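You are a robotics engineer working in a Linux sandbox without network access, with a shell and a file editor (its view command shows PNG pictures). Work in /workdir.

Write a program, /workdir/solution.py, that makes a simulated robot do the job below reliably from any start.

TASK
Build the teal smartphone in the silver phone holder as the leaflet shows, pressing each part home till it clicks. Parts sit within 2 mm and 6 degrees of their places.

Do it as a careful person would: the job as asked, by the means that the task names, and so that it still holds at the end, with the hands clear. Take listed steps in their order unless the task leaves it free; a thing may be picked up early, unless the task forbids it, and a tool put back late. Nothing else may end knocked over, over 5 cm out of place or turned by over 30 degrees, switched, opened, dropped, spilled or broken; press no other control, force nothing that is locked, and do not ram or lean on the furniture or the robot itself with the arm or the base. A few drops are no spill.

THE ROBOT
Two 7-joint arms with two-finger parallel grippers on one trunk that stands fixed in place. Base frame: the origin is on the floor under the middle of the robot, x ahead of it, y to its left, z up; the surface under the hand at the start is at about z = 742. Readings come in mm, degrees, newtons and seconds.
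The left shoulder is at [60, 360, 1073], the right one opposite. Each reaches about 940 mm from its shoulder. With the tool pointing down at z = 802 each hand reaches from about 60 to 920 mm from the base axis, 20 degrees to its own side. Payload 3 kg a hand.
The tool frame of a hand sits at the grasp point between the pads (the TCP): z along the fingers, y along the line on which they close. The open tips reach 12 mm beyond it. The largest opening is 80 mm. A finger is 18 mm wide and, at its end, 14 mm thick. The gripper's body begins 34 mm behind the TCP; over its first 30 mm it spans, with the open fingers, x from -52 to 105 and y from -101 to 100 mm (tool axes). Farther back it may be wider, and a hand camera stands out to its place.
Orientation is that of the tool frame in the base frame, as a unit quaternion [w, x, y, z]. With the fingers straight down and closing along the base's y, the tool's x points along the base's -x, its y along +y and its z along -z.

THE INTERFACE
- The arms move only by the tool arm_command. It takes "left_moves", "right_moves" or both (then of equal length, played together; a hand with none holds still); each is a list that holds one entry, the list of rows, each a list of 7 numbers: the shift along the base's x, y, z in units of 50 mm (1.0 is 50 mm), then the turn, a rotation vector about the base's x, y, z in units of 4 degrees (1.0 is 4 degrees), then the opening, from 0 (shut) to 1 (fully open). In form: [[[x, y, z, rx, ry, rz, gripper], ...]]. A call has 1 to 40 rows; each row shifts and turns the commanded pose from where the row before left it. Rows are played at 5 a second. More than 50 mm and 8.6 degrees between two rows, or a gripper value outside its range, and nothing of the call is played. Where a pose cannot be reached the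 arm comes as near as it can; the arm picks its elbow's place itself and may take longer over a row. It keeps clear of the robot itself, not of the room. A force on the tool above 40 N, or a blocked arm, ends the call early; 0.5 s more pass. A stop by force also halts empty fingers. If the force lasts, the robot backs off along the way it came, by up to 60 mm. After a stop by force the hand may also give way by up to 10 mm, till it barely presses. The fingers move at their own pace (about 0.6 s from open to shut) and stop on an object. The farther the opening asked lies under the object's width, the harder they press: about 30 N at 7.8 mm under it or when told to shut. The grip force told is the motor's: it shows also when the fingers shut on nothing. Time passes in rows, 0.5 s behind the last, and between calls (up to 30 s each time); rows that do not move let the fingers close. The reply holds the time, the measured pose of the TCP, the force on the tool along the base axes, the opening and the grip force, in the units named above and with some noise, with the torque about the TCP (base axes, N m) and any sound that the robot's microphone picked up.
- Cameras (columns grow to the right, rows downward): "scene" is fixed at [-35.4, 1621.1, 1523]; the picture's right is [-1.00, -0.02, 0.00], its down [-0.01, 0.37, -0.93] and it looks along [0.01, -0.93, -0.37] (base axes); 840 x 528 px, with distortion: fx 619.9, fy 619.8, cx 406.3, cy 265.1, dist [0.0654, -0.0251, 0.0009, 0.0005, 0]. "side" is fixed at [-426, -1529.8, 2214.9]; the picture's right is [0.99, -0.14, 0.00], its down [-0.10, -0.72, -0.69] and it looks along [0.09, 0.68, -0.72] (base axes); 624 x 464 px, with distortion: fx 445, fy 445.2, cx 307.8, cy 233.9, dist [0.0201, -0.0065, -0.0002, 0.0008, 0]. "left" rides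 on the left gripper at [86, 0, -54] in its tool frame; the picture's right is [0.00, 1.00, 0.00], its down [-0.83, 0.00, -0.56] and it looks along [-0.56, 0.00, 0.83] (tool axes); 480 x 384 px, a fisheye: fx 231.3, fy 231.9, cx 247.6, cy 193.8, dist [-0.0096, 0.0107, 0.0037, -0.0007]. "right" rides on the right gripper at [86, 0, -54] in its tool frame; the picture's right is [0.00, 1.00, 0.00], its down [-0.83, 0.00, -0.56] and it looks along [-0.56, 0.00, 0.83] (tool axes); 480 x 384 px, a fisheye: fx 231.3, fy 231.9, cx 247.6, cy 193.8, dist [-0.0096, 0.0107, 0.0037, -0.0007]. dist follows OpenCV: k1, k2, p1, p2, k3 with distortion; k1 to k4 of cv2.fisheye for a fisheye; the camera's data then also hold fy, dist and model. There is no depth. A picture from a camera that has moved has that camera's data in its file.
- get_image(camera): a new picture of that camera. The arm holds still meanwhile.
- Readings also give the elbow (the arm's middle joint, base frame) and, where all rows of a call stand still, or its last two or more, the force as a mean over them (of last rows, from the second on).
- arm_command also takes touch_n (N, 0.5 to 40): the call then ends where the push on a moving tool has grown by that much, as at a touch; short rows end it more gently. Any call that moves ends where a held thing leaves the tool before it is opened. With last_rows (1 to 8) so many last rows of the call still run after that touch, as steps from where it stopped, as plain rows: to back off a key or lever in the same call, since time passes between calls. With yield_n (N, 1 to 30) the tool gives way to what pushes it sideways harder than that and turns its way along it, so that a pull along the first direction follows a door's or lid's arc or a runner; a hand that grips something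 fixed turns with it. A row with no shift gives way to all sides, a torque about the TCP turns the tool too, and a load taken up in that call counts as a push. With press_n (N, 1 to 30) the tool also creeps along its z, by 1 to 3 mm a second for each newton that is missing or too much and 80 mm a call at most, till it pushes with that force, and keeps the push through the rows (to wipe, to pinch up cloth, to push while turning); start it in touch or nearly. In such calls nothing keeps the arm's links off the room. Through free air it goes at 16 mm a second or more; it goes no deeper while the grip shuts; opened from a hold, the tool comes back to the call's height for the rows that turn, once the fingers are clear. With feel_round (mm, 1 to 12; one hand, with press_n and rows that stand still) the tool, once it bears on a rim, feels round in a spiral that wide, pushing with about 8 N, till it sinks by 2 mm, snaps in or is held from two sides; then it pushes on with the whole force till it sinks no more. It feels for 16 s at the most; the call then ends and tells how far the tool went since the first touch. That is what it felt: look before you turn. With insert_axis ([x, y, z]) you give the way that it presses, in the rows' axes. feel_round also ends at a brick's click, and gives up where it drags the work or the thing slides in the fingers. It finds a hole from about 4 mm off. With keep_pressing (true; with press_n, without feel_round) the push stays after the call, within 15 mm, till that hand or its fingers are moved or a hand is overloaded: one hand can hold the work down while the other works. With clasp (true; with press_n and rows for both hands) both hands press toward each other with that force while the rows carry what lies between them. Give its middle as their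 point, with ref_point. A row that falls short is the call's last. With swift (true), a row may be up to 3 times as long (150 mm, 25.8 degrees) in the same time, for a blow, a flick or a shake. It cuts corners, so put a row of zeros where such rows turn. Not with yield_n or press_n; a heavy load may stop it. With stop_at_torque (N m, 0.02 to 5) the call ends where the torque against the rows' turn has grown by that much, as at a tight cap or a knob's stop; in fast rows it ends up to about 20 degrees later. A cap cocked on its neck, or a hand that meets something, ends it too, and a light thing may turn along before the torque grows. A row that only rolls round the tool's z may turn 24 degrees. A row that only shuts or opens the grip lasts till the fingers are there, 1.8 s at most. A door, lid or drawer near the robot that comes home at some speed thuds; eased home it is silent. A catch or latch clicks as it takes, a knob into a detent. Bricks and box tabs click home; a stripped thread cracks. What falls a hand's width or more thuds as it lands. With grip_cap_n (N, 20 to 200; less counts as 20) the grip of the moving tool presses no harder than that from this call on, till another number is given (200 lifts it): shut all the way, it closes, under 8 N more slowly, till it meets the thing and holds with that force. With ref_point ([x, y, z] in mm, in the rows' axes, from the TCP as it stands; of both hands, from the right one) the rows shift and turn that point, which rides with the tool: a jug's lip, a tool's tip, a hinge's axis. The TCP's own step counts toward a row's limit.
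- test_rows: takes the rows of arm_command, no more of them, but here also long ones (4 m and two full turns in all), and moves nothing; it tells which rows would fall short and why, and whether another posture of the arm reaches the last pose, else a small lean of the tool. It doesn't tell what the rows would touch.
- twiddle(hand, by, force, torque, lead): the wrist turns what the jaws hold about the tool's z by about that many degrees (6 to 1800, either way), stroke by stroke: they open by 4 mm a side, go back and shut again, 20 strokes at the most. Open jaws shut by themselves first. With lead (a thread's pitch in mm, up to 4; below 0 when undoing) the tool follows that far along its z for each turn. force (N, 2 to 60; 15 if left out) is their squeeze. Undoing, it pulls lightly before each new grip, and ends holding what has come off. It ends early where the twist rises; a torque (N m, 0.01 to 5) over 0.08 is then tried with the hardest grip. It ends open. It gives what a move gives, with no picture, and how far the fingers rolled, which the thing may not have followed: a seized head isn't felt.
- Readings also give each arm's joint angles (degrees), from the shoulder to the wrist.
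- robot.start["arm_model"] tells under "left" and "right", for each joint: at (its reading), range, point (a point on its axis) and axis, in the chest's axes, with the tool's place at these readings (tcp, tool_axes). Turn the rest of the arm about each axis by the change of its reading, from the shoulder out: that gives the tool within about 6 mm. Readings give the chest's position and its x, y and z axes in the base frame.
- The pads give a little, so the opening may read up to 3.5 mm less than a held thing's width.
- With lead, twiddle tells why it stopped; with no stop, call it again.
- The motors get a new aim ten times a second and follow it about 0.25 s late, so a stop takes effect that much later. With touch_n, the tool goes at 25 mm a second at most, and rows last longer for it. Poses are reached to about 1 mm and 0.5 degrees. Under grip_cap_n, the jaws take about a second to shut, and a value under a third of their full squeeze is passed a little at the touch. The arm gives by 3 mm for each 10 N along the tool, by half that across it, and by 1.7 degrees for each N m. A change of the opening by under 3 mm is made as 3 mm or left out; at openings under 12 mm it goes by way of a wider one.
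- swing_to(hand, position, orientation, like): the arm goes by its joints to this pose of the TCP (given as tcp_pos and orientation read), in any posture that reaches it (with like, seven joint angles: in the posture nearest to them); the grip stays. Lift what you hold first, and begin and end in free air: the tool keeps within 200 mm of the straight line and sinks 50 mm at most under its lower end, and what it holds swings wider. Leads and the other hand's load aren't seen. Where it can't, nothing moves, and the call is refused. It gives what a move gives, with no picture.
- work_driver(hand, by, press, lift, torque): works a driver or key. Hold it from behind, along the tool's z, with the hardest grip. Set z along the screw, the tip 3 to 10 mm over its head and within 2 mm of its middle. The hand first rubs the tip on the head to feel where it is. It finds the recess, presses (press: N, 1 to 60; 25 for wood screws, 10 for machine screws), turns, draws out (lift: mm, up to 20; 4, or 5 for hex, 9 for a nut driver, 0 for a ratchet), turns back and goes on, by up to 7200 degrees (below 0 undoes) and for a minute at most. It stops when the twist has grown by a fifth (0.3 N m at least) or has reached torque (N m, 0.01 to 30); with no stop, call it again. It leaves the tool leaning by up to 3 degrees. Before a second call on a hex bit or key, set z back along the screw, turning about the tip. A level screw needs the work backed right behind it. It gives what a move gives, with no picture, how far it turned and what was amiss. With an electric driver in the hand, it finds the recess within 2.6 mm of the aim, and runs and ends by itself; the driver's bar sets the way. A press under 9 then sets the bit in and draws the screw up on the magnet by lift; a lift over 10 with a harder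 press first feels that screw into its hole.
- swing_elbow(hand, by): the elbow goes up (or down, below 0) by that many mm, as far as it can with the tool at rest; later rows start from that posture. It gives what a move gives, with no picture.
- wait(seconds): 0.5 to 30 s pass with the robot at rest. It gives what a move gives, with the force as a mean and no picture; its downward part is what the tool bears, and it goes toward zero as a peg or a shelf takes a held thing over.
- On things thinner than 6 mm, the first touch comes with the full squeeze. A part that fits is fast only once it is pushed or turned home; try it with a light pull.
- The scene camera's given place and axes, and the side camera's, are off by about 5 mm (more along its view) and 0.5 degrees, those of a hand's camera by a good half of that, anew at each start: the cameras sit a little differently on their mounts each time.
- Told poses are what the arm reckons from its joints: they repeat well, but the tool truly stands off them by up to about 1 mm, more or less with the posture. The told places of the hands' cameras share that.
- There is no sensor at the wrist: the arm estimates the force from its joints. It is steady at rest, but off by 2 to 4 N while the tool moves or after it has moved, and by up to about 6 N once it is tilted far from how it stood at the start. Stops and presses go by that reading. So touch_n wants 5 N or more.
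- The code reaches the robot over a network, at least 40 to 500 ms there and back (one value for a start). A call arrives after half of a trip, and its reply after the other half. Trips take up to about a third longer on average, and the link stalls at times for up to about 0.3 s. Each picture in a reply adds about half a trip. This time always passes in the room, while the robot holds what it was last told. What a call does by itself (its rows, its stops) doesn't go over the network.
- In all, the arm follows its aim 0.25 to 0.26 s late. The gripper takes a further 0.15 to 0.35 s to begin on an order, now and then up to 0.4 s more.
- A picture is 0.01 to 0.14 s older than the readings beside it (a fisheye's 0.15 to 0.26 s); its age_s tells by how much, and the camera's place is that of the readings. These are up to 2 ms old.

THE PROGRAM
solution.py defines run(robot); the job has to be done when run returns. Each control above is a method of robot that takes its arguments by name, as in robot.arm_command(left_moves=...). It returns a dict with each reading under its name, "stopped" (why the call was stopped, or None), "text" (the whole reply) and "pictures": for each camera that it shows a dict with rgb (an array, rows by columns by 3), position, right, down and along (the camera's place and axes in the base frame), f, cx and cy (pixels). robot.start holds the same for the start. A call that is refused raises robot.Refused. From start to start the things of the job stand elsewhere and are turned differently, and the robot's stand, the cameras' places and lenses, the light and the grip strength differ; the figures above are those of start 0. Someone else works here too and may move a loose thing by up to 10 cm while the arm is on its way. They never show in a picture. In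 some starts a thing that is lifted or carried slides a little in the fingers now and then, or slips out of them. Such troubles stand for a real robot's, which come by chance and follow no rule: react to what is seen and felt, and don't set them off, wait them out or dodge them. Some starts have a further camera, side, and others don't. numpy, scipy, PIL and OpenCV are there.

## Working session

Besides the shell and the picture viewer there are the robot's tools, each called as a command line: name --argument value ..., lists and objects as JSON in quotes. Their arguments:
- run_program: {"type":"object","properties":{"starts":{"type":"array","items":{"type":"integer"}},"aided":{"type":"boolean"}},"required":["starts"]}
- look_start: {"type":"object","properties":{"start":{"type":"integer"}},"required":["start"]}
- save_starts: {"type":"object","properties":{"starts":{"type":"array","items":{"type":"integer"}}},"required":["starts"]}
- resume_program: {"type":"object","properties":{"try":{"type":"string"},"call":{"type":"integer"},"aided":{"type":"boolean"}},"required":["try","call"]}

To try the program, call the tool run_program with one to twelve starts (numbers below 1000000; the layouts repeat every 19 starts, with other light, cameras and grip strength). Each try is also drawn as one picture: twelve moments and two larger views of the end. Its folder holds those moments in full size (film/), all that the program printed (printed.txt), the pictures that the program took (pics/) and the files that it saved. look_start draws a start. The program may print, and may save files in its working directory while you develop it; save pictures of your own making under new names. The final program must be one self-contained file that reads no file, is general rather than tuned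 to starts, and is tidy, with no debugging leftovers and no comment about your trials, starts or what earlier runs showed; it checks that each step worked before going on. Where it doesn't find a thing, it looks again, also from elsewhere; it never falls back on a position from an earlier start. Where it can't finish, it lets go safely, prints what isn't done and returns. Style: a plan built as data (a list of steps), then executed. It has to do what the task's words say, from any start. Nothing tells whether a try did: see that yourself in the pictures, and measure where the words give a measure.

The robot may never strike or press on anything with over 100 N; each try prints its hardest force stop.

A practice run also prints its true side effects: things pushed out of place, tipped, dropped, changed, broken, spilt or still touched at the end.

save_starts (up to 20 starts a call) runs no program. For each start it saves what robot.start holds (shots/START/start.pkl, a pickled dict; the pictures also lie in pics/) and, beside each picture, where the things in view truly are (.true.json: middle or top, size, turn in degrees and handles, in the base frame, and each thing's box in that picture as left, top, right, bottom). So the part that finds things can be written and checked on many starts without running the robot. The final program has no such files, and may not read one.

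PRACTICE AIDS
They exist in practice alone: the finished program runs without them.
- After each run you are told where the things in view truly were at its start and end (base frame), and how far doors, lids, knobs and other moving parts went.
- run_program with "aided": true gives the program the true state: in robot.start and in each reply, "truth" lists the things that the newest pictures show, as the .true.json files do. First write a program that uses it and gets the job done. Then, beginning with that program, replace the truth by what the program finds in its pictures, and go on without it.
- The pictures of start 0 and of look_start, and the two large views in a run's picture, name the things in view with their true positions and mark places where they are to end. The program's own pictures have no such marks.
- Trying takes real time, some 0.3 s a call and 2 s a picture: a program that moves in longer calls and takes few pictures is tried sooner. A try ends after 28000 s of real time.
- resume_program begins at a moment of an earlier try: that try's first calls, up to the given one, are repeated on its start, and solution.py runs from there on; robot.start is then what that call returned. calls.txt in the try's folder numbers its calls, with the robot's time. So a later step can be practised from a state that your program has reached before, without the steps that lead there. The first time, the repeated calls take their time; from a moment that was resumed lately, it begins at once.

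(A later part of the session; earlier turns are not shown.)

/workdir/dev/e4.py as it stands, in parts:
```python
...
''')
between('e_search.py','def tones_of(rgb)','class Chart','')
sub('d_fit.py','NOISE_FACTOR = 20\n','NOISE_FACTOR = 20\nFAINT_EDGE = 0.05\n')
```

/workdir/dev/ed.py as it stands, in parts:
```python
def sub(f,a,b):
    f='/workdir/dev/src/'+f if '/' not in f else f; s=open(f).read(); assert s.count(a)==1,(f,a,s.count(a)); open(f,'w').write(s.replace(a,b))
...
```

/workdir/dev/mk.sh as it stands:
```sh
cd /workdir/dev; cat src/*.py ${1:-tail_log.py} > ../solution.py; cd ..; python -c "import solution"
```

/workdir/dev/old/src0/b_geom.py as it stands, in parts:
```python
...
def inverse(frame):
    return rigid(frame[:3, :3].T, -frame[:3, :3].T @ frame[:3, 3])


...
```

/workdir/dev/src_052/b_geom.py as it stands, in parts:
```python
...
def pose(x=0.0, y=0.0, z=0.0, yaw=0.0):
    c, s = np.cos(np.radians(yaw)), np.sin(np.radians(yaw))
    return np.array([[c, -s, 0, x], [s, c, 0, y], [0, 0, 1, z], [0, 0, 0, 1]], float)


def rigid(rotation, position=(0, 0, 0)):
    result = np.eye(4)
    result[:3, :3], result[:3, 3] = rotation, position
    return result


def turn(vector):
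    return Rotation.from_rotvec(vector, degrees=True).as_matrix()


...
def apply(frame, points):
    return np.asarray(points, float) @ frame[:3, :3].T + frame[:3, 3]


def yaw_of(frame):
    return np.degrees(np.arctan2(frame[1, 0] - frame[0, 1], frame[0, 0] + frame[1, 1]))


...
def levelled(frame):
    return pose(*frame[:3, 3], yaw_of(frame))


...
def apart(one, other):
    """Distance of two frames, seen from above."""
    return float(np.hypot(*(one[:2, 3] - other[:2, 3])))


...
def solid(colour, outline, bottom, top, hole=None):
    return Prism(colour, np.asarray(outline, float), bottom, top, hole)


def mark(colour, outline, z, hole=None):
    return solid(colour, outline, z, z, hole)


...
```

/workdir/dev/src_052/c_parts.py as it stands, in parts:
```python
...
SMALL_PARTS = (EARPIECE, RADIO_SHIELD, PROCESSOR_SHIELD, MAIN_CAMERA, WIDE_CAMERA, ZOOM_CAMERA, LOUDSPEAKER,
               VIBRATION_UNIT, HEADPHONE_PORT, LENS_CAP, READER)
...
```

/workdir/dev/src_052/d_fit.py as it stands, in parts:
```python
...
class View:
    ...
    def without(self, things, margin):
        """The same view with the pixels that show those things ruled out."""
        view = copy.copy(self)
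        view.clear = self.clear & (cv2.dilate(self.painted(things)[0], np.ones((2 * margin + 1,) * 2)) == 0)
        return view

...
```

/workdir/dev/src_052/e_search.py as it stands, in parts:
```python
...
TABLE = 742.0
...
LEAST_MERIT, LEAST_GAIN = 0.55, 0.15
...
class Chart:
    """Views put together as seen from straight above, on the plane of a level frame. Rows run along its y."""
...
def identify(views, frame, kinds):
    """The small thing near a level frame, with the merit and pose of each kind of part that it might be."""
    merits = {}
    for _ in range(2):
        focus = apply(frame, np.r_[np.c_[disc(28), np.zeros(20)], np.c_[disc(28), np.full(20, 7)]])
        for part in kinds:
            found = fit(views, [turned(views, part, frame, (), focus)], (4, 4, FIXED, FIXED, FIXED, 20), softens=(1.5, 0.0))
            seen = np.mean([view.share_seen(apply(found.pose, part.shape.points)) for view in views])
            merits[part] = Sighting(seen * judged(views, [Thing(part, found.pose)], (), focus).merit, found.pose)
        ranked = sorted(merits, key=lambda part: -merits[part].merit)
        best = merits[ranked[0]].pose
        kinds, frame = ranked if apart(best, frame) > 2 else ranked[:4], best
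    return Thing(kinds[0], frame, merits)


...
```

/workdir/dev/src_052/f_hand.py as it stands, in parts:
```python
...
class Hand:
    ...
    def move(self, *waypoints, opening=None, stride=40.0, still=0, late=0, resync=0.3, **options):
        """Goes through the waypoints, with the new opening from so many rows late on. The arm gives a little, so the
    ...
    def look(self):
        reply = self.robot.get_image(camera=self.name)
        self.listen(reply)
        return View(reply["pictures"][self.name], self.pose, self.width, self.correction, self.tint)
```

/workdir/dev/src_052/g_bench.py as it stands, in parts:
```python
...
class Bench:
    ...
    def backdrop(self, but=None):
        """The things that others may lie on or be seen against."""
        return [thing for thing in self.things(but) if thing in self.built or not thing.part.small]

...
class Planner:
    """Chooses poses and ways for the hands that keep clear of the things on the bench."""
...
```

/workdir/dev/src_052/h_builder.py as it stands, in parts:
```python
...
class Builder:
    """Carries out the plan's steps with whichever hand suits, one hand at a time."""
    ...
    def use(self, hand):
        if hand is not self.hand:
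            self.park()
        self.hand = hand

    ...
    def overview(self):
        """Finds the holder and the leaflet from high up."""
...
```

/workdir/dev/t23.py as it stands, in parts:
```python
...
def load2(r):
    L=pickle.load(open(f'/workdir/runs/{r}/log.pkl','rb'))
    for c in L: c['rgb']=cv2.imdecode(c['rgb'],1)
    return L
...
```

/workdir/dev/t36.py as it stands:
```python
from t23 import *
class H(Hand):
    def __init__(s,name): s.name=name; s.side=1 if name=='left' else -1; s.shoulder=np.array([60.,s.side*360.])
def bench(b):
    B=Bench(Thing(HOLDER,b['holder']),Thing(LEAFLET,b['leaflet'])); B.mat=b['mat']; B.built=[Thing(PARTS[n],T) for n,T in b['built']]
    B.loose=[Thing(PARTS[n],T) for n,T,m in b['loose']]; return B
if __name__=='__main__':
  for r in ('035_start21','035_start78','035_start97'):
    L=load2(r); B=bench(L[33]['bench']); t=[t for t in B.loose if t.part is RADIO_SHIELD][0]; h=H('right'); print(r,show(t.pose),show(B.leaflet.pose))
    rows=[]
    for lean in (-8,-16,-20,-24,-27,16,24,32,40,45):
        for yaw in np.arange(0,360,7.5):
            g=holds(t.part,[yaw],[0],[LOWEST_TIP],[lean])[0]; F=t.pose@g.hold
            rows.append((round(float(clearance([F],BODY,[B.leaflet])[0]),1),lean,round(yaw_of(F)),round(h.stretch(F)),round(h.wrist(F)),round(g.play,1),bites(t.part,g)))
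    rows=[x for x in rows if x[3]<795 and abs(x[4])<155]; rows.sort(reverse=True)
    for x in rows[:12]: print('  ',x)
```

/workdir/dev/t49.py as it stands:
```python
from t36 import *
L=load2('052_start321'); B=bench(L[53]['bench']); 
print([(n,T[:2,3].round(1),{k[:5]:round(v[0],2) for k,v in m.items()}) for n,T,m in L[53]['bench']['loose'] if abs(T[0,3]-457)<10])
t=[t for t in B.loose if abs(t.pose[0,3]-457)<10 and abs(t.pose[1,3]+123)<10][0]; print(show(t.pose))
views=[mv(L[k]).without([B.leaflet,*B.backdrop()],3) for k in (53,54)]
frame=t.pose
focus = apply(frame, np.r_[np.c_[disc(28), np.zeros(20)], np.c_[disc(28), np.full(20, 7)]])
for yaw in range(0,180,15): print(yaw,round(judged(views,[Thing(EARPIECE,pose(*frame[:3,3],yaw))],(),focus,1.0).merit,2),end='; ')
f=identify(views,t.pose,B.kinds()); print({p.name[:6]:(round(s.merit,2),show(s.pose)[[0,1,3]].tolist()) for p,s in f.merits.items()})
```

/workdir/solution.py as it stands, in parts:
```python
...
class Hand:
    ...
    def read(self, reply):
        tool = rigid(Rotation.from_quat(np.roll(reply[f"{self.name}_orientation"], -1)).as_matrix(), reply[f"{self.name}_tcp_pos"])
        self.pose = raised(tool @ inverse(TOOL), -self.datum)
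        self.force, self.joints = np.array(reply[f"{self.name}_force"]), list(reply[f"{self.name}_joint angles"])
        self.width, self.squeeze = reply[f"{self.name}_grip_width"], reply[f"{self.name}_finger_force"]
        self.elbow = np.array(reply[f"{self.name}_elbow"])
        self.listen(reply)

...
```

View /workdir/v/a.png

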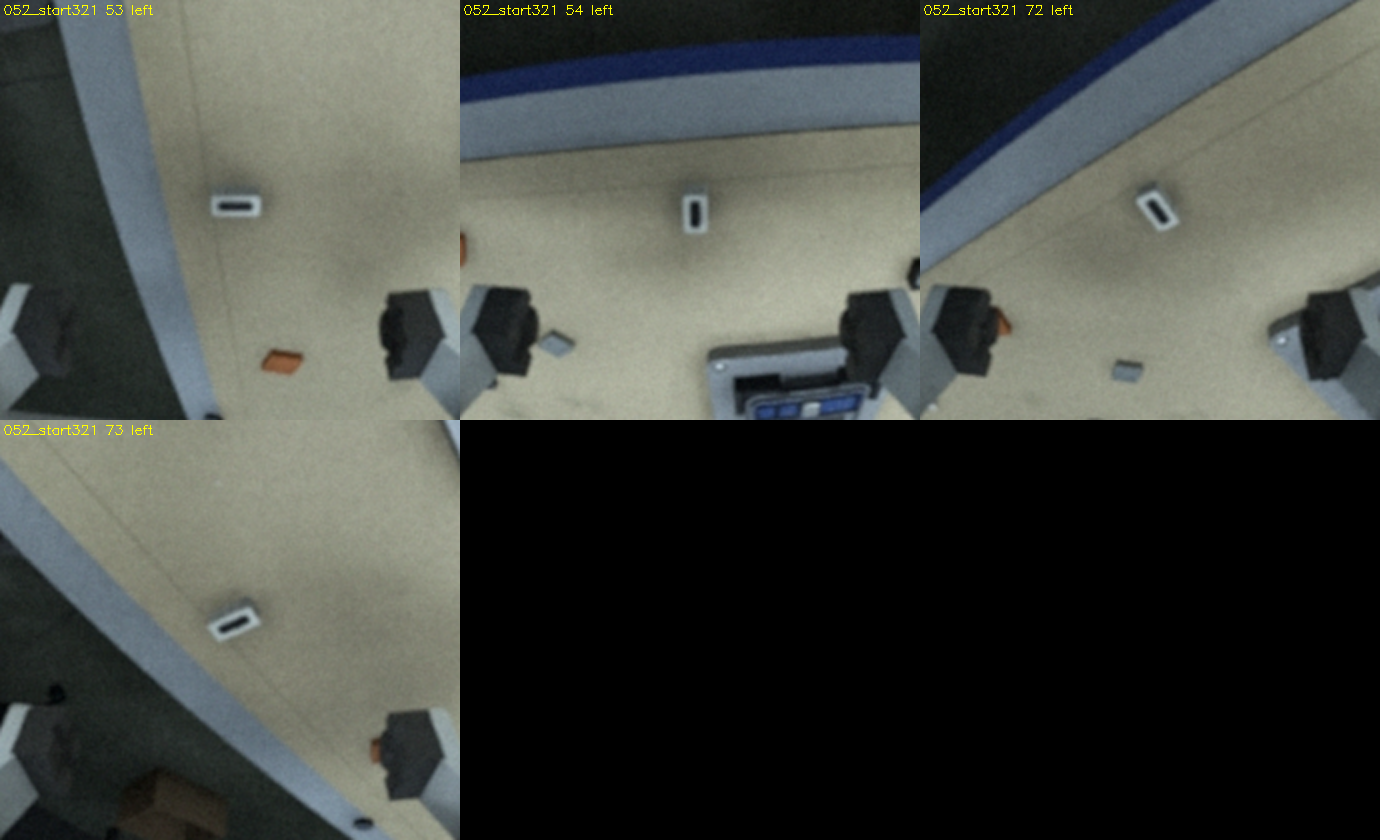

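```bash
cd /workdir/dev; python - <<'E'
from ed import *
sub('e_search.py','''        best = merits[ranked[0]].pose
        kinds, frame = ranked if apart(best, frame) > 2 else ranked[:4], best
''','''        best = merits[ranked[0]]
        kinds, frame = ranked[:4] if best.merit > 2 * LEAST_MERIT and apart(best.pose, frame) < 2 else ranked, best.pose
''')
E
sh mk.sh; cat lib.py | head -20; python t49.py; cat src/d_fit.py
```

```text
import os; os.environ['OMP_NUM_THREADS']='1'; os.environ['OPENBLAS_NUM_THREADS']='1'
import pickle,time,sys,glob
for f in sorted(glob.glob('/workdir/dev/src/*.py')): exec(compile(open(f).read(),f,'exec'))
cv2.setNumThreads(1)
from mont import mont
np.set_printoptions(suppress=True,linewidth=170)
def told(c):
    U,_,V=np.linalg.svd(np.array([c['right'],c['down'],c['along']]).T); return rigid(U@V,c['position'])
def mkv(c,X=np.eye(4),tint=1.):
    H=rigid(c['tcp'][1]@np.diag([-1.,1,-1]),c['tcp'][0])@pose(z=-12.5)
    return View(c,H,c['w'],X,tint)
def overlay(v,things,z=4,margin=12,backdrop=()):
    px=v.project(np.concatenate([t.points() for t in things])); lo=np.maximum(px.min(0).astype(int)-margin,0); hi=np.minimum(px.max(0).astype(int)+margin,(480,384))
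    im=v.rgb[lo[1]:hi[1],lo[0]:hi[0]].copy(); im[~v.clear[lo[1]:hi[1],lo[0]:hi[0]]]*=.6
    im=cv2.resize(im,None,fx=z,fy=z,interpolation=cv2.INTER_CUBIC); im=(np.clip(im/255,0,1)**.7*290).clip(0,255).astype(np.uint8)[:,:,::-1].copy()
    cv,_=paint(things,backdrop,np.array(im.shape[1::-1]),lambda p:(v.project(p)-lo+.5)*z-.5,v.camera[:3,3])
    e=(cv!=np.roll(cv,1,0))|(cv!=np.roll(cv,1,1)); im[e]=im[e]*.4+np.array([0,0,255])*.6
    return im
def show(T): return np.r_[T[:3,3],yaw_of(T),tilt_of(T)].round(2)
def label(im,s): cv2.putText(im,s,(3,14),0,.45,(0,255,255),1); return im
[('earpiece', array([ 456.6, -123.7]), {'earpi': np.float64(1.66), 'radio': np.float64(0.14), 'proce': np.float64(-0.0), 'main ': np.float64(0.08), 'wide ': np.float64(0.14), 'zoom ': np.float64(0.15), 'louds': np.float64(0.09), 'vibra': np.float64(0.56), 'headp': np.float64(-0.02), 'lens ': np.float64(0.18), 'finge': np.float64(0.06)})]
[ 456.58 -123.65  742.01   -4.38    0.  ]
0 -0.38; 15 -0.26; 30 -0.18; 45 -0.21; 60 -0.27; 75 -0.32; 90 -0.34; 105 -0.25; 120 -0.18; 135 -0.15; 150 -0.21; 165 -0.34; {'earpie': (np.float64(1.76), [457.28, -121.64, -5.57]), 'radio ': (np.float64(-0.09), [456.74, -122.02, 89.05]), 'proces': (np.float64(-0.06), [456.85, -125.61, -5.59]), 'main c': (np.float64(0.15), [459.51, -121.44, -25.4]), 'wide c': (np.float64(-0.17), [459.79, -121.79, -10.36]), 'zoom c': (np.float64(-0.26), [457.49, -121.34, 77.85]), 'loudsp': (np.float64(-0.09), [457.3, -122.98, 1.09]), 'vibrat': (np.float64(0.6), [457.63, -122.05, 85.31]), 'headph': (np.float64(-0.11), [457.47, -121.8, 85.05]), 'lens c': (np.float64(-0.01), [456.18, -121.74, -5.97]), 'finger': (np.float64(-0.03), [457.2, -123.11, -9.21])}


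# ---------------------------------------------------------------- fitting things to pictures

LENS_FIELD = 1.0
COLOUR_STIFFNESS = 0.3
NOISE_FACTOR = 20
FAINT_EDGE = 0.05
OPPONENTS = np.array([[0.58, 0.58, 0.58], [1.8, -1.8, 0], [1.0, 1.0, -2.0]], np.float32).T

Match = namedtuple("Match", "normal pull score likeness")
Fit = namedtuple("Fit", "pose score likeness normal")


def finger_corners(opening):
    """The corners of each finger's tip and of its flaring root, in the hand's axes."""
    for side in (-1, 1):
        edges = side * (opening / 2 + np.array([0, 14, 7, 28]))
        yield grid((-9.5, 9.5), edges[:2], (0, 19))
        yield np.r_[grid((-10, 10), edges[1:3], (15,)), grid((-11, 11), edges[2:], (33, 50))]


class View:
    """A hand camera's picture, with the poses of hand and camera and the pixels that show the room."""

    def __init__(self, picture, hand, opening, correction, tint):
        self.rgb = (picture["rgb"] * tint).astype(np.float32)
        self.focal = np.array([picture["f"], picture["fy"]])
        self.centre = np.array([picture["cx"], picture["cy"]])
        self.bend = np.r_[np.asarray(picture["dist"])[::-1], 1.0]
        axes = Rotation.from_matrix(np.transpose([picture["right"], picture["down"], picture["along"]]))
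        self.hand, self.camera = hand, rigid(axes.as_matrix(), picture["position"]) @ correction
        pixels = np.indices(self.rgb.shape[:2])[::-1].transpose(1, 2, 0)
        rays = self.rays(pixels) @ hand[:3, :3]
        in_field = np.linalg.norm((pixels - self.centre) / self.focal, axis=2) < LENS_FIELD
        self.clear = in_field & (rays[..., 0] < -2.05 * rays[..., 2])
        for corners in finger_corners(opening):
            self.clear &= ~self.outline(apply(hand, corners), 3)

    def project(self, points):
        local = (points - self.camera[:3, 3]) @ self.camera[:3, :3]
        off_axis = np.maximum(np.hypot(local[..., 0], local[..., 1]), 1e-9)
        angle = np.arctan2(off_axis, local[..., 2])
        scale = angle * np.polyval(self.bend, np.minimum(angle, 1.5) ** 2) / off_axis
        return local[..., :2] * scale[..., None] * self.focal + self.centre

    def rays(self, pixels):
        flat = (pixels - self.centre) / self.focal
        angle = bent = np.maximum(np.hypot(flat[..., 0], flat[..., 1]), 1e-9)
        for _ in range(3):
            angle = bent / np.polyval(self.bend, angle ** 2)
        local = np.concatenate([flat * (np.sin(angle) / bent)[..., None], np.cos(angle)[..., None]], axis=-1)
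        return local @ self.camera[:3, :3].T

    def on_plane(self, pixels, frame, z):
        """Where the pixels' rays meet the plane at height z of a frame."""
        rays, eye = self.rays(pixels), self.camera[:3, 3]
        reach = (z - (eye - frame[:3, 3]) @ frame[:3, 2]) / np.minimum(rays @ frame[:3, 2], -1e-3)
        return eye + rays * reach[..., None]

    def outline(self, points, margin):
        """Mask of the points' convex hull in the picture."""
        mask = np.zeros(self.rgb.shape[:2], np.uint8)
        hull = cv2.convexHull(np.round(self.project(points)).astype(np.int32))
        cv2.fillPoly(mask, [hull], 1)
        cv2.polylines(mask, [hull], True, 1, 2 * margin)
        return mask > 0

    def painted(self, things):
        return paint(things, (), np.array(self.clear.shape[::-1]), self.project, self.camera[:3, 3])

    def imagined(self, things):
        """The picture that those things alone would give."""
        canvas, faces = self.painted(things)
        return smoothed(usual_colours(faces)[canvas], 0.8)

    def without(self, things, margin):
        """The same view with the pixels that show those things ruled out."""
        view = copy.copy(self)
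        view.clear = self.clear & (cv2.dilate(self.painted(things)[0], np.ones((2 * margin + 1,) * 2)) == 0)
        return view

    def share_seen(self, points):
        pixels = np.clip(self.project(points).astype(int), -1, self.clear.shape[::-1]) + 1
        return float(np.pad(self.clear, 1)[pixels[:, 1], pixels[:, 0]].mean())


def paint(things, backdrop, size, project, eye):
    """A picture of face numbers, and each number's face: its colour, its facing and whether it is of the things."""
    strokes, faces = [], {("ground", None, False): 0}
    for thing in [*backdrop, *things]:
        shape, frame = thing.part.shape, thing.pose
        corners = project(apply(frame, shape.points[::3]))
        if (corners.max(axis=0) < -size / 2).any() or (corners.min(axis=0) > 1.5 * size).any():
            continue
        base = frame[2, 3] + (shape.points[:, :2] @ frame[2, :2]).max()
        quarters, own = round((yaw_of(frame) - yaw_of(things[0].pose)) / 90), thing in things
        for height, order, colour, facing, rings in shape.strokes(
                lambda points: project(apply(frame, points)), apply(inverse(frame), eye), size):
            face = colour, None if facing is None else (facing + quarters) % 4, own
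            strokes.append((base + height, order, faces.setdefault(face, len(faces)), rings))
    canvas = np.zeros(size[::-1], np.uint8)
    for _, _, number, rings in sorted(strokes, key=lambda stroke: stroke[:2]):
        cv2.fillPoly(canvas, rings, number, cv2.LINE_8, 4)
    return canvas, list(faces)


def usual_colours(faces):
    return np.array([np.multiply(COLOURS[colour], 1.0 if facing is None else SIDE_SHADE)
                     for colour, facing, _ in faces], np.float32)


def coverage(view, things, backdrop, around, margin):
    """The window round some points, the faces that show in it, and each face's share of each pixel."""
    pixels = view.project(around)
    low = np.maximum(np.floor(pixels.min(axis=0)).astype(int) - margin, 0)
    high = np.minimum(np.ceil(pixels.max(axis=0)).astype(int) + margin, view.clear.shape[::-1])
    width, height = high - low
    if min(width, height) < 2 * margin:
        return None
    fine = 3 if width * height > 10000 else 5
    canvas, faces = paint(things, backdrop, (high - low) * fine,
                          lambda points: (view.project(points) - low + 0.5) * fine - 0.5, view.camera[:3, 3])
    shown = np.bincount(canvas.ravel(), minlength=len(faces)) > 0
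    cells = np.add.outer(np.arange(height * fine) // fine * width, np.arange(width * fine) // fine)
    counts = np.bincount((cells * shown.sum() + (np.cumsum(shown) - 1)[canvas]).ravel(), minlength=width * height * shown.sum())
    shares = counts.reshape(height, width, -1).astype(np.float32) / fine ** 2
    return np.s_[low[1]:high[1], low[0]:high[0]], list(itertools.compress(faces, shown)), shares


def smoothed(stack, sigma):
    return cv2.GaussianBlur(stack, (2 * int(2.5 * sigma + 0.5) + 1,) * 2, sigma).reshape(stack.shape) if sigma else stack


def compare(view, things, backdrop=(), soften=0.0, focus=None):
    """How things agree with a picture, and which twist about the first of them would improve that.

    The pixels near their edges count, or all within the hull of the focus points. The score is the share
    of the picture's detail that is explained when each face may take any colour, so that the light matters
    little; the likeness is that share when each face has its usual colour.
    """
    reach = int(4 + 2 * soften)
    points = np.concatenate([thing.points() for thing in things])
    drawn = coverage(view, things, backdrop, points if focus is None else focus, reach + 2)
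    if drawn is None:
        return None
    window, faces, shares = drawn
    own = np.array([face[2] for face in faces])
    body = shares[..., own].sum(axis=2, keepdims=True)
    if focus is None:
        tones = shares @ (own * np.arange(1, len(faces) + 1)).astype(np.float32)
        flat = cv2.morphologyEx(tones, cv2.MORPH_GRADIENT, np.ones((2, 2))) < 0.2
        used = view.clear[window] & (cv2.distanceTransform(flat.astype(np.uint8), cv2.DIST_L2, 3) < reach)
    else:
        used = view.clear[window] & view.outline(focus, 1)[window]
    if used.sum() < 40 or not own.any():
        return None
    blur = float(np.hypot(0.8, soften))
    basis = smoothed(np.dstack([shares, smoothed(body, 3.0) * (1 - body)]), blur)
    weight, box = used.astype(np.float32)[..., None], (2 * reach + 1,) * 2
    spread = cv2.blur(weight, box)[used][:, None]

    def detail(stack):
        return stack[used] - cv2.blur(stack * weight, box).reshape(stack.shape)[used] / spread

    picture, pattern = detail(smoothed(view.rgb[window], soften)), detail(basis)
    usual = np.r_[usual_colours(faces), [np.multiply(COLOURS["ground"], -0.3)]].astype(np.float32)
    expected, seen = pattern @ usual @ OPPONENTS, picture @ OPPONENTS
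    gain = float(np.clip((expected * seen).sum() / ((expected ** 2).sum() + 1), 0.45, 1.8))
    likeness = 1 - float(((seen - gain * expected) ** 2).sum() / ((seen ** 2).sum() + 1))
    trust, ridge = np.ones((len(picture), 1), np.float32), COLOUR_STIFFNESS * np.eye(len(usual))
    for _ in range(2):
        weighted = pattern * trust
        gram = inverse(weighted.T @ pattern + ridge)
        colours = (gram @ (weighted.T @ picture + COLOUR_STIFFNESS * gain * usual)).astype(np.float32)
        error = picture - pattern @ colours
        misfit = (error ** 2).mean(axis=1, keepdims=True)
        trust = 1 / (1 + misfit / (9 * np.median(misfit) + 4))
    score = 1 - float((error ** 2).sum() / ((picture ** 2).sum() + 1))

    model, frame = basis @ colours, things[0].pose
    moves = np.minimum(8 * smoothed(body, blur), 1)
    slopes = detail(moves * np.dstack([np.gradient(model, axis=1), np.gradient(model, axis=0)]))
    rows, columns = np.nonzero(used)
    depth = 0.7 * apply(inverse(frame), points)[:, 2].max()
    spots = view.on_plane(np.c_[columns + window[1].start, rows + window[0].start], frame, depth)
    here = view.project(spots)
    shifts = np.stack([view.project(spots + 0.1 * axis) - here for axis in np.eye(3)], axis=2) * 10
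    turns = np.cross((spots - frame[:3, 3])[:, None], shifts) * np.radians(1)
    flow = np.concatenate([shifts, turns], axis=2).astype(np.float32)
    change = -(slopes[:, :3, None] * flow[:, None, 0] + slopes[:, 3:, None] * flow[:, None, 1])
    absorbed = ((pattern * trust).T @ change.reshape(len(change), -1)).reshape(-1, 3, 6)
    trusted = (change * trust[..., None]).reshape(-1, 6)
    normal = trusted.T @ change.reshape(-1, 6) - sum(absorbed[:, c].T @ gram @ absorbed[:, c] for c in range(3))
    noise = NOISE_FACTOR * (float((trust * misfit).mean()) + 1) * (1 + soften) ** 2
    return Match(normal / noise, trusted.T @ error.ravel() / noise, score, likeness)


def tones_of(rgb):
    """How colours differ from that of the bare mat, in lightness and two hues."""
    return np.log((rgb + 20) / np.add(COLOURS["ground"], 20)).astype(np.float32) @ OPPONENTS


def edges_of(rgb):
    slopes = np.dstack(np.gradient(tones_of(smoothed(rgb, 1.0)), axis=(0, 1)))
    return slopes / np.hypot(np.linalg.norm(slopes, axis=2, keepdims=True), FAINT_EDGE)


def slide(before, after, thing):
    """By how many rows of pixels a held thing has moved between two views of the same hand.
    The light on it changes on the way, so its colours and its edges both have to show the move."""
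    rows, columns = np.nonzero(before.outline(thing.points(), 0) & before.clear)
    shifts = np.arange(-12, 13)
    moved = np.clip(rows + shifts[:, None], 0, len(after.rgb) - 1), columns
    change = np.log((after.rgb[moved] + 20) / (before.rgb[rows, columns] + 20))
    colour_misfit = np.abs((change - np.median(change, axis=(1, 2), keepdims=True)) @ OPPONENTS).mean(axis=(1, 2))
    old, new = edges_of(before.rgb)[rows, columns], edges_of(after.rgb)[moved]
    edge_match = ((old * new).sum(axis=2) ** 2).sum(axis=1) / np.linalg.norm((new ** 2).sum(axis=2), axis=1)
    return np.abs(shifts[[colour_misfit.argmin(), edge_match.argmax()]]).min()


def carried(things, frame):
    """The things moved together, so that the first comes to the frame."""
    motion = frame @ inverse(things[0].pose)
    return [Thing(thing.part, motion @ thing.pose) for thing in things]


def fit(views, things, slack, backdrop=(), softens=(2.0, 1.0, 0.0), expected=None):
    """Refines the pose of things that move together, in all views at once.

    The slack tells how far each of the six freedoms may be from the expected pose, in that pose's axes.
    """
    frame = things[0].pose
    expected = frame if expected is None else expected
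    axes = np.kron(np.eye(2), expected[:3, :3])
    prior = axes @ np.diag(1 / np.square(slack)) @ axes.T
    for soften in softens:
        for _ in range(8):
            matches = [match for view in views if (match := compare(view, carried(things, frame), backdrop, soften))]
            if not matches:
                return Fit(things[0].pose, 0.0, 0.0, np.zeros((6, 6)))
            normal = sum(match.normal for match in matches)
            step = np.linalg.solve(normal + prior, sum(match.pull for match in matches) + prior @ twist_between(frame, expected))
            size = np.linalg.norm(step[:3]) + np.radians(np.linalg.norm(step[3:])) * things[0].part.shape.radius
            frame = nudged(frame, step * min(1.0, (1.5 + 1.5 * soften) / max(size, 1e-9)))
            if size < 0.07 + 0.15 * soften:
                break
    return Fit(frame, float(np.mean([m.score for m in matches])), float(np.mean([m.likeness for m in matches])), normal)
```

```bash
cd /workdir/dev; cat > t50.py <<'E'
from t36 import *
import os
rng=np.random.default_rng(int(sys.argv[1])); n=bad=0; low=[]
runs=sorted(os.path.basename(d) for d in glob.glob('/workdir/runs/052_*'))[int(sys.argv[1])::2]
for r in runs:
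    L=load2(r)
    for k in range(len(L)-2):
        c=L[k]
        if 'examine' not in c['tag'] or 'examine' not in L[k+1]['tag'] or 'lay' not in L[k+2]['tag']: continue
        name=L[k+2]['load'][0]; part=PARTS[name]
        if not part.small: continue
        B=bench(c['bench']); true=L[k+2]['H']@inverse(L[k+2]['load'][1])
        if true[2,3]>TABLE+3: continue
        a=rng.uniform(0,6.28); d=rng.uniform(1.5,4); frame=pose(true[0,3]+d*np.cos(a),true[1,3]+d*np.sin(a),TABLE)
        views=[mv(L[j]).without([B.leaflet,*B.backdrop()],3) for j in (k,k+1)]
        f=identify(views,frame,list(SMALL_PARTS)); n+=1
        m=f.merits[f.part].merit; low.append(round(float(m),2))
        if f.part is not part or apart(f.pose,true)>1.5: bad+=1; print(r,k,name,'d %.1f'%d,'->',f.part.name,round(m,2),round(f.merits[part].merit,2),round(apart(f.pose,true),1),flush=True)
print(n,bad,sorted(low)[:8])
E
(timeout 560 python t50.py 0 > /tmp/a0.txt 2>&1 &); time timeout 560 python t50.py 1; sleep 10; cat /tmp/a0.txt
```

```text
052_start343 121 lens cap d 2.7 -> lens cap 1.18 1.18 1.5
79 1 [0.66, 0.8, 0.9, 1.01, 1.02, 1.06, 1.08, 1.1]
052_start340 69 earpiece d 3.1 -> radio shield 0.24 -0.63 4.5
052_start348 107 headphone port d 3.6 -> processor shield 0.29 0.01 4.6
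real	3m42.351s
user	3m39.286s
sys	0m0.528s
```

```bash
cd /workdir; cat /tmp/a0.txt; ls -t v | head -40; ls runs | head -20
```

```text
052_start340 69 earpiece d 3.1 -> radio shield 0.24 -0.63 4.5
052_start348 107 headphone port d 3.6 -> processor shield 0.29 0.01 4.6
79 2 [0.24, 0.29, 0.84, 0.84, 0.92, 0.93, 0.95, 0.95]
a.png
b.png
015_start2
015_start6
016_start1
016_start11
016_start12
016_start14
016_start15
016_start17
016_start3
016_start5
016_start8
016_start9
017_start0
017_start3
018_start14
018_start2
018_start5
018_start8
019_start2
020_start2
```

```bash
cd /workdir; find . -iname '*leaf*' | head; ls dev | tr '\n' ' '; ls . start0 start0/pics; ls runs/052_start349 runs/052_start349/pics | head -30
```

```text
ba.py base.py cal6.pkl cols.pkl dims.pkl dims.py dims2.pkl dims2.py e1.py e10.py e11.py e12.py e13.py e2.py e3.py e4.py e5.py e6.py e7.py e8.py e9.py e_.py ed.py evs.sh geo.py grid.py lg.py lib.py lib0.py mech.py mk.sh mkres.py models0.py mont.py old ov.py pairs.pkl src src_021 src_028 src_031 src_034 src_036 src_039 src_047 src_052 t1.py t10.py t11.py t12.py t13.py t14.py t15.py t16.py t17.py t18.py t19.py t2.py t20.py t21.py t22.py t23.py t24.py t25.py t26.py t3.py t30.py t31.py t32.py t33.py t34.py t35.py t36.py t4.py t40.py t41.py t42.py t43.py t44.py t45.py t46.py t47.py t48.py t49.py t5.py t50.py t6.py t7.py t8.py t9.py tail_collect.py tail_log.py tail_resume.py truth.pkl x1.py x10.py x11.py x2.py x3.pkl x3.py x4.py x5.py x6.py x7.py x8.py x9.py .:
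dev
pics
runs
shots
solution.py
start0
v

start0:
pics

start0/pics:
000_left.json
000_left.png
000_right.json
000_right.png
000_scene.json
000_scene.png
000_side.json
000_side.png
runs/052_start349:
calls.txt
events.txt
film
film.png
log.pkl
pics
printed.txt
solution.py

runs/052_start349/pics:
000_left.json
000_left.png
000_right.json
000_right.png
000_scene.json
000_scene.png
000_side.json
000_side.png
004_left.json
004_left.png
007_left.json
007_left.png
009_right.json
009_right.png
011_right.json
011_right.png
015_left.json
015_left.png
018_left.json
```

```bash
cd /workdir; grep -il leaflet dev/e*.py dev/old/* 2>/dev/null; for f in dev/e1.py dev/e2.py dev/e3.py; do echo "## $f"; head -c 1200 $f; done; ls pics | head
```

```text
dev/e1.py
dev/e12.py
dev/e_.py
## dev/e1.py
from ed import *
# hand
sub('f_hand.py','ARM_REACH, ARM_NEAREST = 775.0, 230.0','ARM_REACH, ARM_NEAREST, ARM_EASY, ARM_ACROSS = 775.0, 255.0, 300.0, 270.0')
sub('f_hand.py','GIVE = 0.1\n','GIVE = 0.1\nMOST_TWIST = 70.0\n')
sub('f_hand.py','''        self.load, self.grip = None, None
        self.read(robot.start)
''','''        self.load, self.grip, self.stuck = None, None, False
        self.read(robot.start)
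        self.easy_joints = self.joints
''')
sub('f_hand.py','''        self.force, self.width = np.array(reply[f"{self.name}_force"]), reply[f"{self.name}_grip_width"]
''','''        self.force, self.joints = np.array(reply[f"{self.name}_force"]), list(reply[f"{self.name}_joint angles"])
        self.width, self.squeeze = reply[f"{self.name}_grip_width"], reply[f"{self.name}_finger_force"]
''')
sub('f_hand.py','''        if not ARM_NEAREST < stretch < ARM_REACH or wrist > WRIST_RANGE:
''','''        if not ARM_NEAREST < stretch < ARM_REACH or wrist > WRIST_RANGE or -self.side * frame[1, 3] > ARM_ACROSS:
''')
sub('f_hand.py','''    def posed(self''','''    def within_reach(self, frame):
        """The frame, shifted towards the shoulder or away from it till the arm gets there ## dev/e2.py
from ed import *
between('h_builder.py','        depth = tips + 4','        hand.set_fingers(max(grip.width - grip.play','''        if tips < 1 and thing.pose[2, 3] == TABLE:
            target = raised(target, min(hand.sink(raised(target, -tips - 4)) - 4, 1.2))
            hand.move(raised(hand.aim, 3), resync=0)
        if hand.sink(target) > 1:
            raise Setback("a finger landed on something")
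''')
between('h_builder.py','    def travel(','    def rise(','''    def travel(self, target, opening=None):
        hand = self.hand
        hand.move(*self.planner.way(hand, target), opening=opening, stride=20 if hand.load else 40, still=2)
        if target[2, 3] < HOVER:
            hand.move(target, stride=10, touch_n=SAFE_TOUCH)

''')
sub('g_bench.py','''        spots = [pose(*spot) for spot in spots if all(one.stretch(pose(*spot)) < ARM_REACH - 50 for one in hands)]
''','''        spots = [pose(*spot) for spot in spots if abs(spot[1]) < ARM_ACROSS - 30]
        spots = [spot for spot in spots if all(one.stretch(spot) < ARM_REACH - 50 for one in hands)]
''')
sub('./tail_log.py',"except Setback as e: ev('  !',name,e); raise","""except Setback as e:
            h=STATE['b'].han## dev/e3.py
from ed import *
sub('f_hand.py','MOST_TWIST = 70.0','ELBOW_DRIFT, MOST_TWIST = 60.0, 70.0')
sub('f_hand.py','''        self.listen(reply)

    def listen''','''        self.elbow = np.array(reply[f"{self.name}_elbow"])
        self.listen(reply)

    def listen''')
sub('f_hand.py','''    def cramped(self):
        """Whether the arm has wound itself, move by move, into a posture that hinders it."""
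''','''    def raise_elbow(self):
        """Each move lets the elbow drift sideways a little, and the hand's readings hold best with it on top."""
        drift = apply(inverse(pose(*self.shoulder, 0, self.bearing(self.pose))), self.elbow)[1]
        if abs(drift) > ELBOW_DRIFT:
            with contextlib.suppress(self.robot.Refused):
                self.read(self.robot.swing_elbow(hand=self.name, by=200))

    def cramped(self):
        """Whether the arm has got into a posture that hinders it."""
''')
sub('h_builder.py','''            self.travel(pose(380, self.hand.side * 580, SURVEY + 80))
            if self.hand.cramped():
''','''            cramped = self.hand.cramped()
            self.travel(pose(380, self.hand.side * 580, SURVEY + 80))
            if cramped or self.hand.cr
```

```bash
cd /workdir/dev; cat > x12.py <<'E'
def _run(robot):
    b=Builder(robot); b.bench=b.overview(); b.planner=Planner(b.bench); b.hand=b.hands[1]; b.use(b.hands[0]); h=b.hand; F=b.bench.leaflet.pose
    views=[]
    for u in (225,110):
        for v in (140,45,-45,-140)[::1 if u>200 else -1]:
            cam=apply(F,[u,v,165]); R=pose(yaw=yaw_of(levelled(F)))@rigid(turn([0,-24,0]))
            T=R.copy(); T[:3,3]=cam-R[:3,:3]@np.array([-86,0,66.5])
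            try: h.move(T,still=3)
            except Setback as e: print(e)
            views.append(h.look())
    c=Chart(views,F@pose(x=150),330,450,0.33)
    tot=sum(cv2.remap(v.rgb,m,None,cv2.INTER_CUBIC)*w[...,None]**2 for v,m,w in zip(views,c.maps,c.weights))/np.maximum(sum(w**2 for w in c.weights),1e-30)[...,None]
    im=np.clip(tot*1.15,0,255).astype(np.uint8).transpose(1,0,2)[::-1,::-1,::-1]
    cv2.imwrite('leaflet.png',im)
E
cat tail_log.py x12.py > /tmp/t.py; sh mk.sh /tmp/t.py
```

```text
(no output)
```

run_program --starts '[349]' --aided true

```text
start 349: the program ran to its end; ended at 33 s after 27 calls; force stops 0; side effects: none; picture: runs/053_start349/film.png
truly, at the start (base frame, mm): phone frame middle [426.0, 109.0, 745.0], turned -80.0 degrees; main board middle [557.0, 242.0, 756.0], turned -90.0 degrees; charging board middle [452.0, 198.0, 745.0], turned -92.0 degrees; processor shield middle [449.0, -107.0, 744.0], turned -120.0 degrees; radio shield middle [436.0, -198.0, 744.0], turned 102.0 degrees; earpiece middle [557.0, -155.0, 745.0], turned -178.0 degrees; main camera middle [450.0, -332.0, 745.0], turned -115.0 degrees; wide camera middle [395.0, -192.0, 745.0], turned 0.0 degrees; zoom camera middle [407.0, -79.0, 745.0], turned -149.0 degrees; loudspeaker middle [530.0, -243.0, 745.0], turned 153.0 degrees; vibration unit middle [415.0, -377.0, 744.0], turned 129.0 degrees; headphone port middle [524.0, -134.0, 745.0], turned -178.0 degrees; slim battery middle [557.0, 332.0, 756.0], turned -90.0 degrees; back cover middle [461.0, 321.0, 748.0], turned -160.0 degrees; lens cap middle [582.0, -196.0, 744.0], turned -35.0 degrees; lens cap middle [343.0, -134.0, 744.0], turned -101.0 degrees
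truly, at the end (base frame, mm): phone frame middle [426.0, 109.0, 745.0], turned -80.0 degrees; main board middle [557.0, 242.0, 756.0], turned -90.0 degrees; charging board middle [452.0, 198.0, 745.0], turned -92.0 degrees; processor shield middle [449.0, -107.0, 744.0], turned -120.0 degrees; radio shield middle [436.0, -198.0, 744.0], turned 102.0 degrees; earpiece middle [557.0, -155.0, 745.0], turned -178.0 degrees; main camera middle [450.0, -332.0, 745.0], turned -115.0 degrees; wide camera middle [395.0, -192.0, 745.0], turned 0.0 degrees; zoom camera middle [407.0, -79.0, 745.0], turned -149.0 degrees; loudspeaker middle [530.0, -243.0, 745.0], turned 153.0 degrees; vibration unit middle [415.0, -377.0, 744.0], turned 129.0 degrees; headphone port middle [524.0, -134.0, 745.0], turned -178.0 degrees; slim battery middle [557.0, 332.0, 756.0], turned -90.0 degrees; back cover middle [461.0, 321.0, 748.0], turned -160.0 degrees; lens cap middle [343.0, -134.0, 744.0], turned -101.0 degrees; lens cap middle [469.0, -157.0, 744.0], turned 3.0 degrees
the left hand fell short of its aim
the left hand fell short of its aim
the left hand fell short of its aim
 {} t 33.0 real 35 cpu 7
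```

View /workdir/runs/053_start349/leaflet.png

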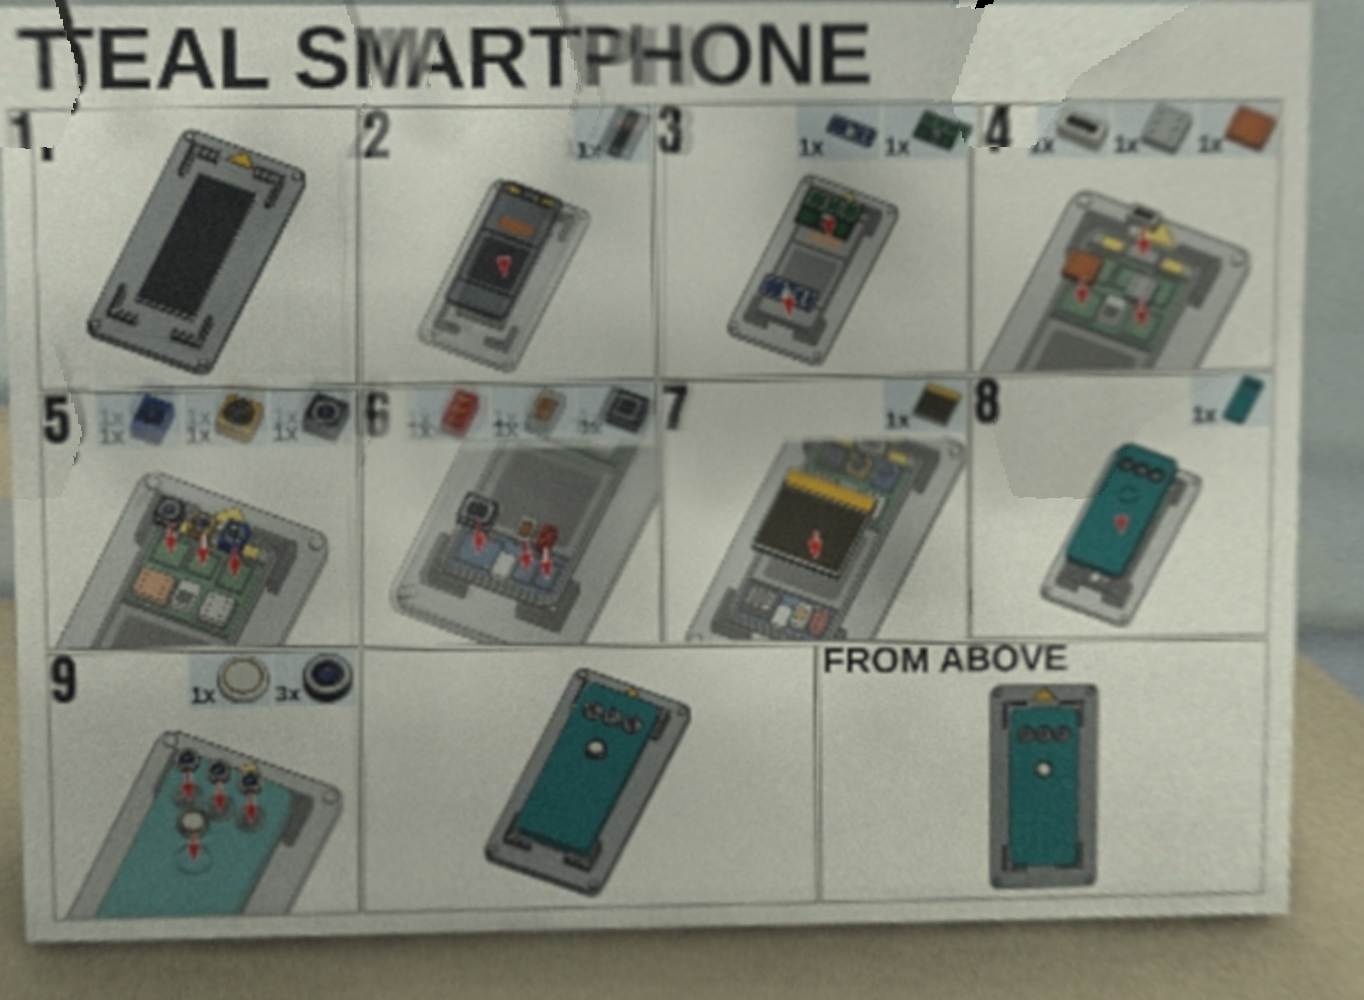

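```bash
cd /workdir/dev; sh mk.sh /dev/null; cat src/b_geom.py; python - <<'E'
import ast,collections,re
src=open('/workdir/solution.py').read(); t=ast.parse(src)
uses=collections.Counter()
for n in ast.walk(t):
    if isinstance(n,ast.Name) and isinstance(n.ctx,ast.Load): uses[n.id]+=1
    if isinstance(n,ast.Attribute) and isinstance(n.ctx,ast.Load): uses[n.attr]+=1
for n in ast.walk(t):
    if isinstance(n,(ast.FunctionDef,ast.ClassDef)) and not uses[n.name] and not n.name.startswith('__'): print('unused def',n.name)
    if isinstance(n,ast.Name) and isinstance(n.ctx,ast.Store) and not uses[n.id] and n.id!='_': print('unused name',n.id,n.lineno)
    if isinstance(n,ast.Attribute) and isinstance(n.ctx,ast.Store) and not uses[n.attr]: print('unused attr',n.attr)
    if isinstance(n,(ast.Import,ast.ImportFrom)):
        for a in n.names:
            if not uses[a.asname or a.name]: print('unused import',a.name)
    if isinstance(n,ast.FunctionDef):
        loc={x.id for x in ast.walk(n) if isinstance(x,ast.Name) and isinstance(x.ctx,ast.Load)}
        for a in n.args.args:
            if a.arg not in loc and a.arg!='self': print('unused arg',n.name,a.arg)
        for x in ast.walk(n):
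            if isinstance(x,ast.Name) and isinstance(x.ctx,ast.Store) and x.id not in loc and x.id!='_': print('unused local',n.name,x.id)
for c in re.search(r'COLOURS = dict\((.*?)\)\nSIDE',src,re.S).group(1).replace('\n','').split('),'):
    k=c.split('=')[0].strip()
    if '"%s"'%k not in src: print('unused colour',k)
L=src.split('\n'); print(len(L),collections.Counter(len(l)//10*10 for l in L if len(l)>110))
E
```

```text
# ---------------------------------------------------------------- poses

def pose(x=0.0, y=0.0, z=0.0, yaw=0.0):
    c, s = np.cos(np.radians(yaw)), np.sin(np.radians(yaw))
    return np.array([[c, -s, 0, x], [s, c, 0, y], [0, 0, 1, z], [0, 0, 0, 1]], float)


def rigid(rotation, position=(0, 0, 0)):
    result = np.eye(4)
    result[:3, :3], result[:3, 3] = rotation, position
    return result


def turn(vector):
    return Rotation.from_rotvec(vector, degrees=True).as_matrix()


def nudged(frame, twist):
    """Shifts a frame and turns it about its own origin, both in its parent's axes."""
    return rigid(turn(twist[3:]) @ frame[:3, :3], frame[:3, 3] + twist[:3])


def twist_between(start, end):
    rotation = Rotation.from_matrix(end[:3, :3] @ start[:3, :3].T)
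    return np.r_[end[:3, 3] - start[:3, 3], rotation.as_rotvec(degrees=True)]


def apply(frame, points):
    return np.asarray(points, float) @ frame[:3, :3].T + frame[:3, 3]


def yaw_of(frame):
    return np.degrees(np.arctan2(frame[1, 0] - frame[0, 1], frame[0, 0] + frame[1, 1]))


def tilt_of(frame):
    return np.degrees(np.arccos(np.clip(frame[2, 2], -1, 1)))


def levelled(frame):
    return pose(*frame[:3, 3], yaw_of(frame))


def raised(frame, height):
    return pose(z=height) @ frame


def at_height(frame, z):
    return raised(frame, z - frame[2, 3])


def apart(one, other):
    """Distance of two frames, seen from above."""
    return float(np.hypot(*(one[:2, 3] - other[:2, 3])))


def wrapped(angle):
    return (angle + 180) % 360 - 180


def grid(xs, ys, zs):
    return np.stack(np.meshgrid(xs, ys, zs, indexing="ij"), axis=-1).reshape(-1, 3).astype(float)


# ---------------------------------------------------------------- shapes

Prism = namedtuple("Prism", "colour outline bottom top hole")


def rect(width, length, x=0.0, y=0.0, radius=0.0):
    """A rectangle's outline, counter-clockwise, with rounded corners."""
    points = []
    for quarter, (sx, sy) in enumerate([(1, 1), (-1, 1), (-1, -1), (1, -1)]):
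        for angle in np.radians(90 * quarter + np.linspace(0, 90, min(4, int(radius + 1.5)))):
            points.append([x + sx * (width / 2 - radius) + radius * np.cos(angle),
                           y + sy * (length / 2 - radius) + radius * np.sin(angle)])
    return np.array(points)


def disc(diameter, x=0.0, y=0.0):
    angles = np.linspace(0, 2 * np.pi, 20 if diameter > 7 else 12, endpoint=False)
    return np.c_[x + diameter / 2 * np.cos(angles), y + diameter / 2 * np.sin(angles)]


def solid(colour, outline, bottom, top, hole=None):
    return Prism(colour, np.asarray(outline, float), bottom, top, hole)


def mark(colour, outline, z, hole=None):
    return solid(colour, outline, z, z, hole)


def subdivided(outline, longest=18.0):
    """Adds points along long edges, which the fisheye bends."""
    ends = np.roll(outline, -1, axis=0)
    return np.concatenate([np.linspace(a, b, int(np.linalg.norm(b - a) / longest) + 1, endpoint=False)
                           for a, b in zip(outline, ends)])


def bounds(outline):
    """Middle and half size of the box round an outline."""
    low, high = outline.min(axis=0), outline.max(axis=0)
    return np.r_[low + high, high - low] / 2


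class Shape:
    """Upright prisms, cut into layers that can be painted from the bottom up."""

    def __init__(self, prisms):
        levels = {p.top for p in prisms} | set(np.arange(2.0, 20.0, 2.0))
        self.lids, lid_points, walls, self.wall_faces = [], [], [], []
        for prism in prisms:
            rings = [subdivided(prism.outline)] + ([] if prism.hole is None else [subdivided(prism.hole[::-1])])
            spans = []
            for ring in rings:
                first = sum(map(len, lid_points))
                spans.append(slice(first, first + len(ring)))
                lid_points.append(np.c_[ring, np.full(len(ring), prism.top)])
            self.lids.append((prism.top, prism.colour, spans))
            cuts = sorted({prism.bottom} | {z for z in levels if prism.bottom < z <= prism.top})
            for ring, (low, high) in itertools.product(rings, zip(cuts, cuts[1:])):
                for a, b in zip(ring, np.roll(ring, -1, axis=0)):
                    facing = round(np.arctan2(a[0] - b[0], b[1] - a[1]) / (np.pi / 2))
                    walls.append([[*a, low], [*b, low], [*b, high], [*a, high]])
                    self.wall_faces.append(((low + high) / 2, prism.colour, facing))
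        self.lid_points, self.walls = np.concatenate(lid_points), np.array(walls)
        self.points = np.concatenate([self.lid_points, self.walls[:, 0]])
        self.height = self.points[:, 2].max()
        self.radius = np.linalg.norm(self.points[:, :2], axis=1).max()
        half = bounds(self.points[:, :2])[2:] - 1
        self.underside = grid(*(np.linspace(-h, h, int(h / 1.5) + 2) for h in half), [0])
        self.blocks = np.array([[*bounds(p.outline), p.top, *([0, 0] if p.hole is None else bounds(p.hole)[2:])]
                                for p in prisms if p.top > p.bottom])

    def strokes(self, project, eye, size):
        """The faces turned to the eye that fall on a canvas: height, order, colour, facing and pixels."""
        along, sight = self.walls[:, 1] - self.walls[:, 0], eye - self.walls[:, :2].mean(axis=1)
        front = np.flatnonzero(along[:, 1] * sight[:, 0] > along[:, 0] * sight[:, 1])
        quads, lids = project(self.walls[front]), project(self.lid_points)
        shown = ((quads.max(axis=1) > 0) & (quads.min(axis=1) < size)).all(axis=1)
        quads, lids = np.round(quads * 16).astype(np.int32), np.round(lids * 16).astype(np.int32)
        distance = np.linalg.norm(sight[:, :2], axis=1)
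        for index, quad in zip(front[shown], quads[shown]):
            height, colour, facing = self.wall_faces[index]
            yield height, -distance[index], colour, facing, [quad]
        for order, (height, colour, spans) in enumerate(self.lids):
            yield height, order, colour, None, [lids[span] for span in spans]

    def sideways(self, points):
        """How far each point, in the shape's own axes, lies beside each of its blocks."""
        offset = np.abs(points[:, None, :2] - self.blocks[:, :2])
        in_hole = np.where(self.blocks[:, 5] > 0, (self.blocks[:, 5:] - offset).min(axis=2), -np.inf)
        return np.maximum((offset - self.blocks[:, 2:4]).max(axis=2), in_hole)

    def tops(self, points):
        return np.where(self.sideways(points) < 0, self.blocks[:, 4], 0).max(axis=1)

    def gaps(self, points):
        """How far the points stay from the shape. Room above it counts double."""
        return np.maximum(self.sideways(points), 2 * (points[:, None, 2] - self.blocks[:, 4])).min(axis=1)
unused def run
1767 Counter({110: 70, 120: 51, 130: 17})
```

```bash
cd /workdir/dev; python - <<'E'
from ed import *
sub('b_geom.py','''def mark(colour, outline, z, hole=None):
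    return solid(colour, outline, z, z, hole)''','''def mark(colour, outline, z):
    return solid(colour, outline, z, z)''')
E
sh mk.sh; rm -rf src_054; cp -r src src_054
```

```text
(no output)
```

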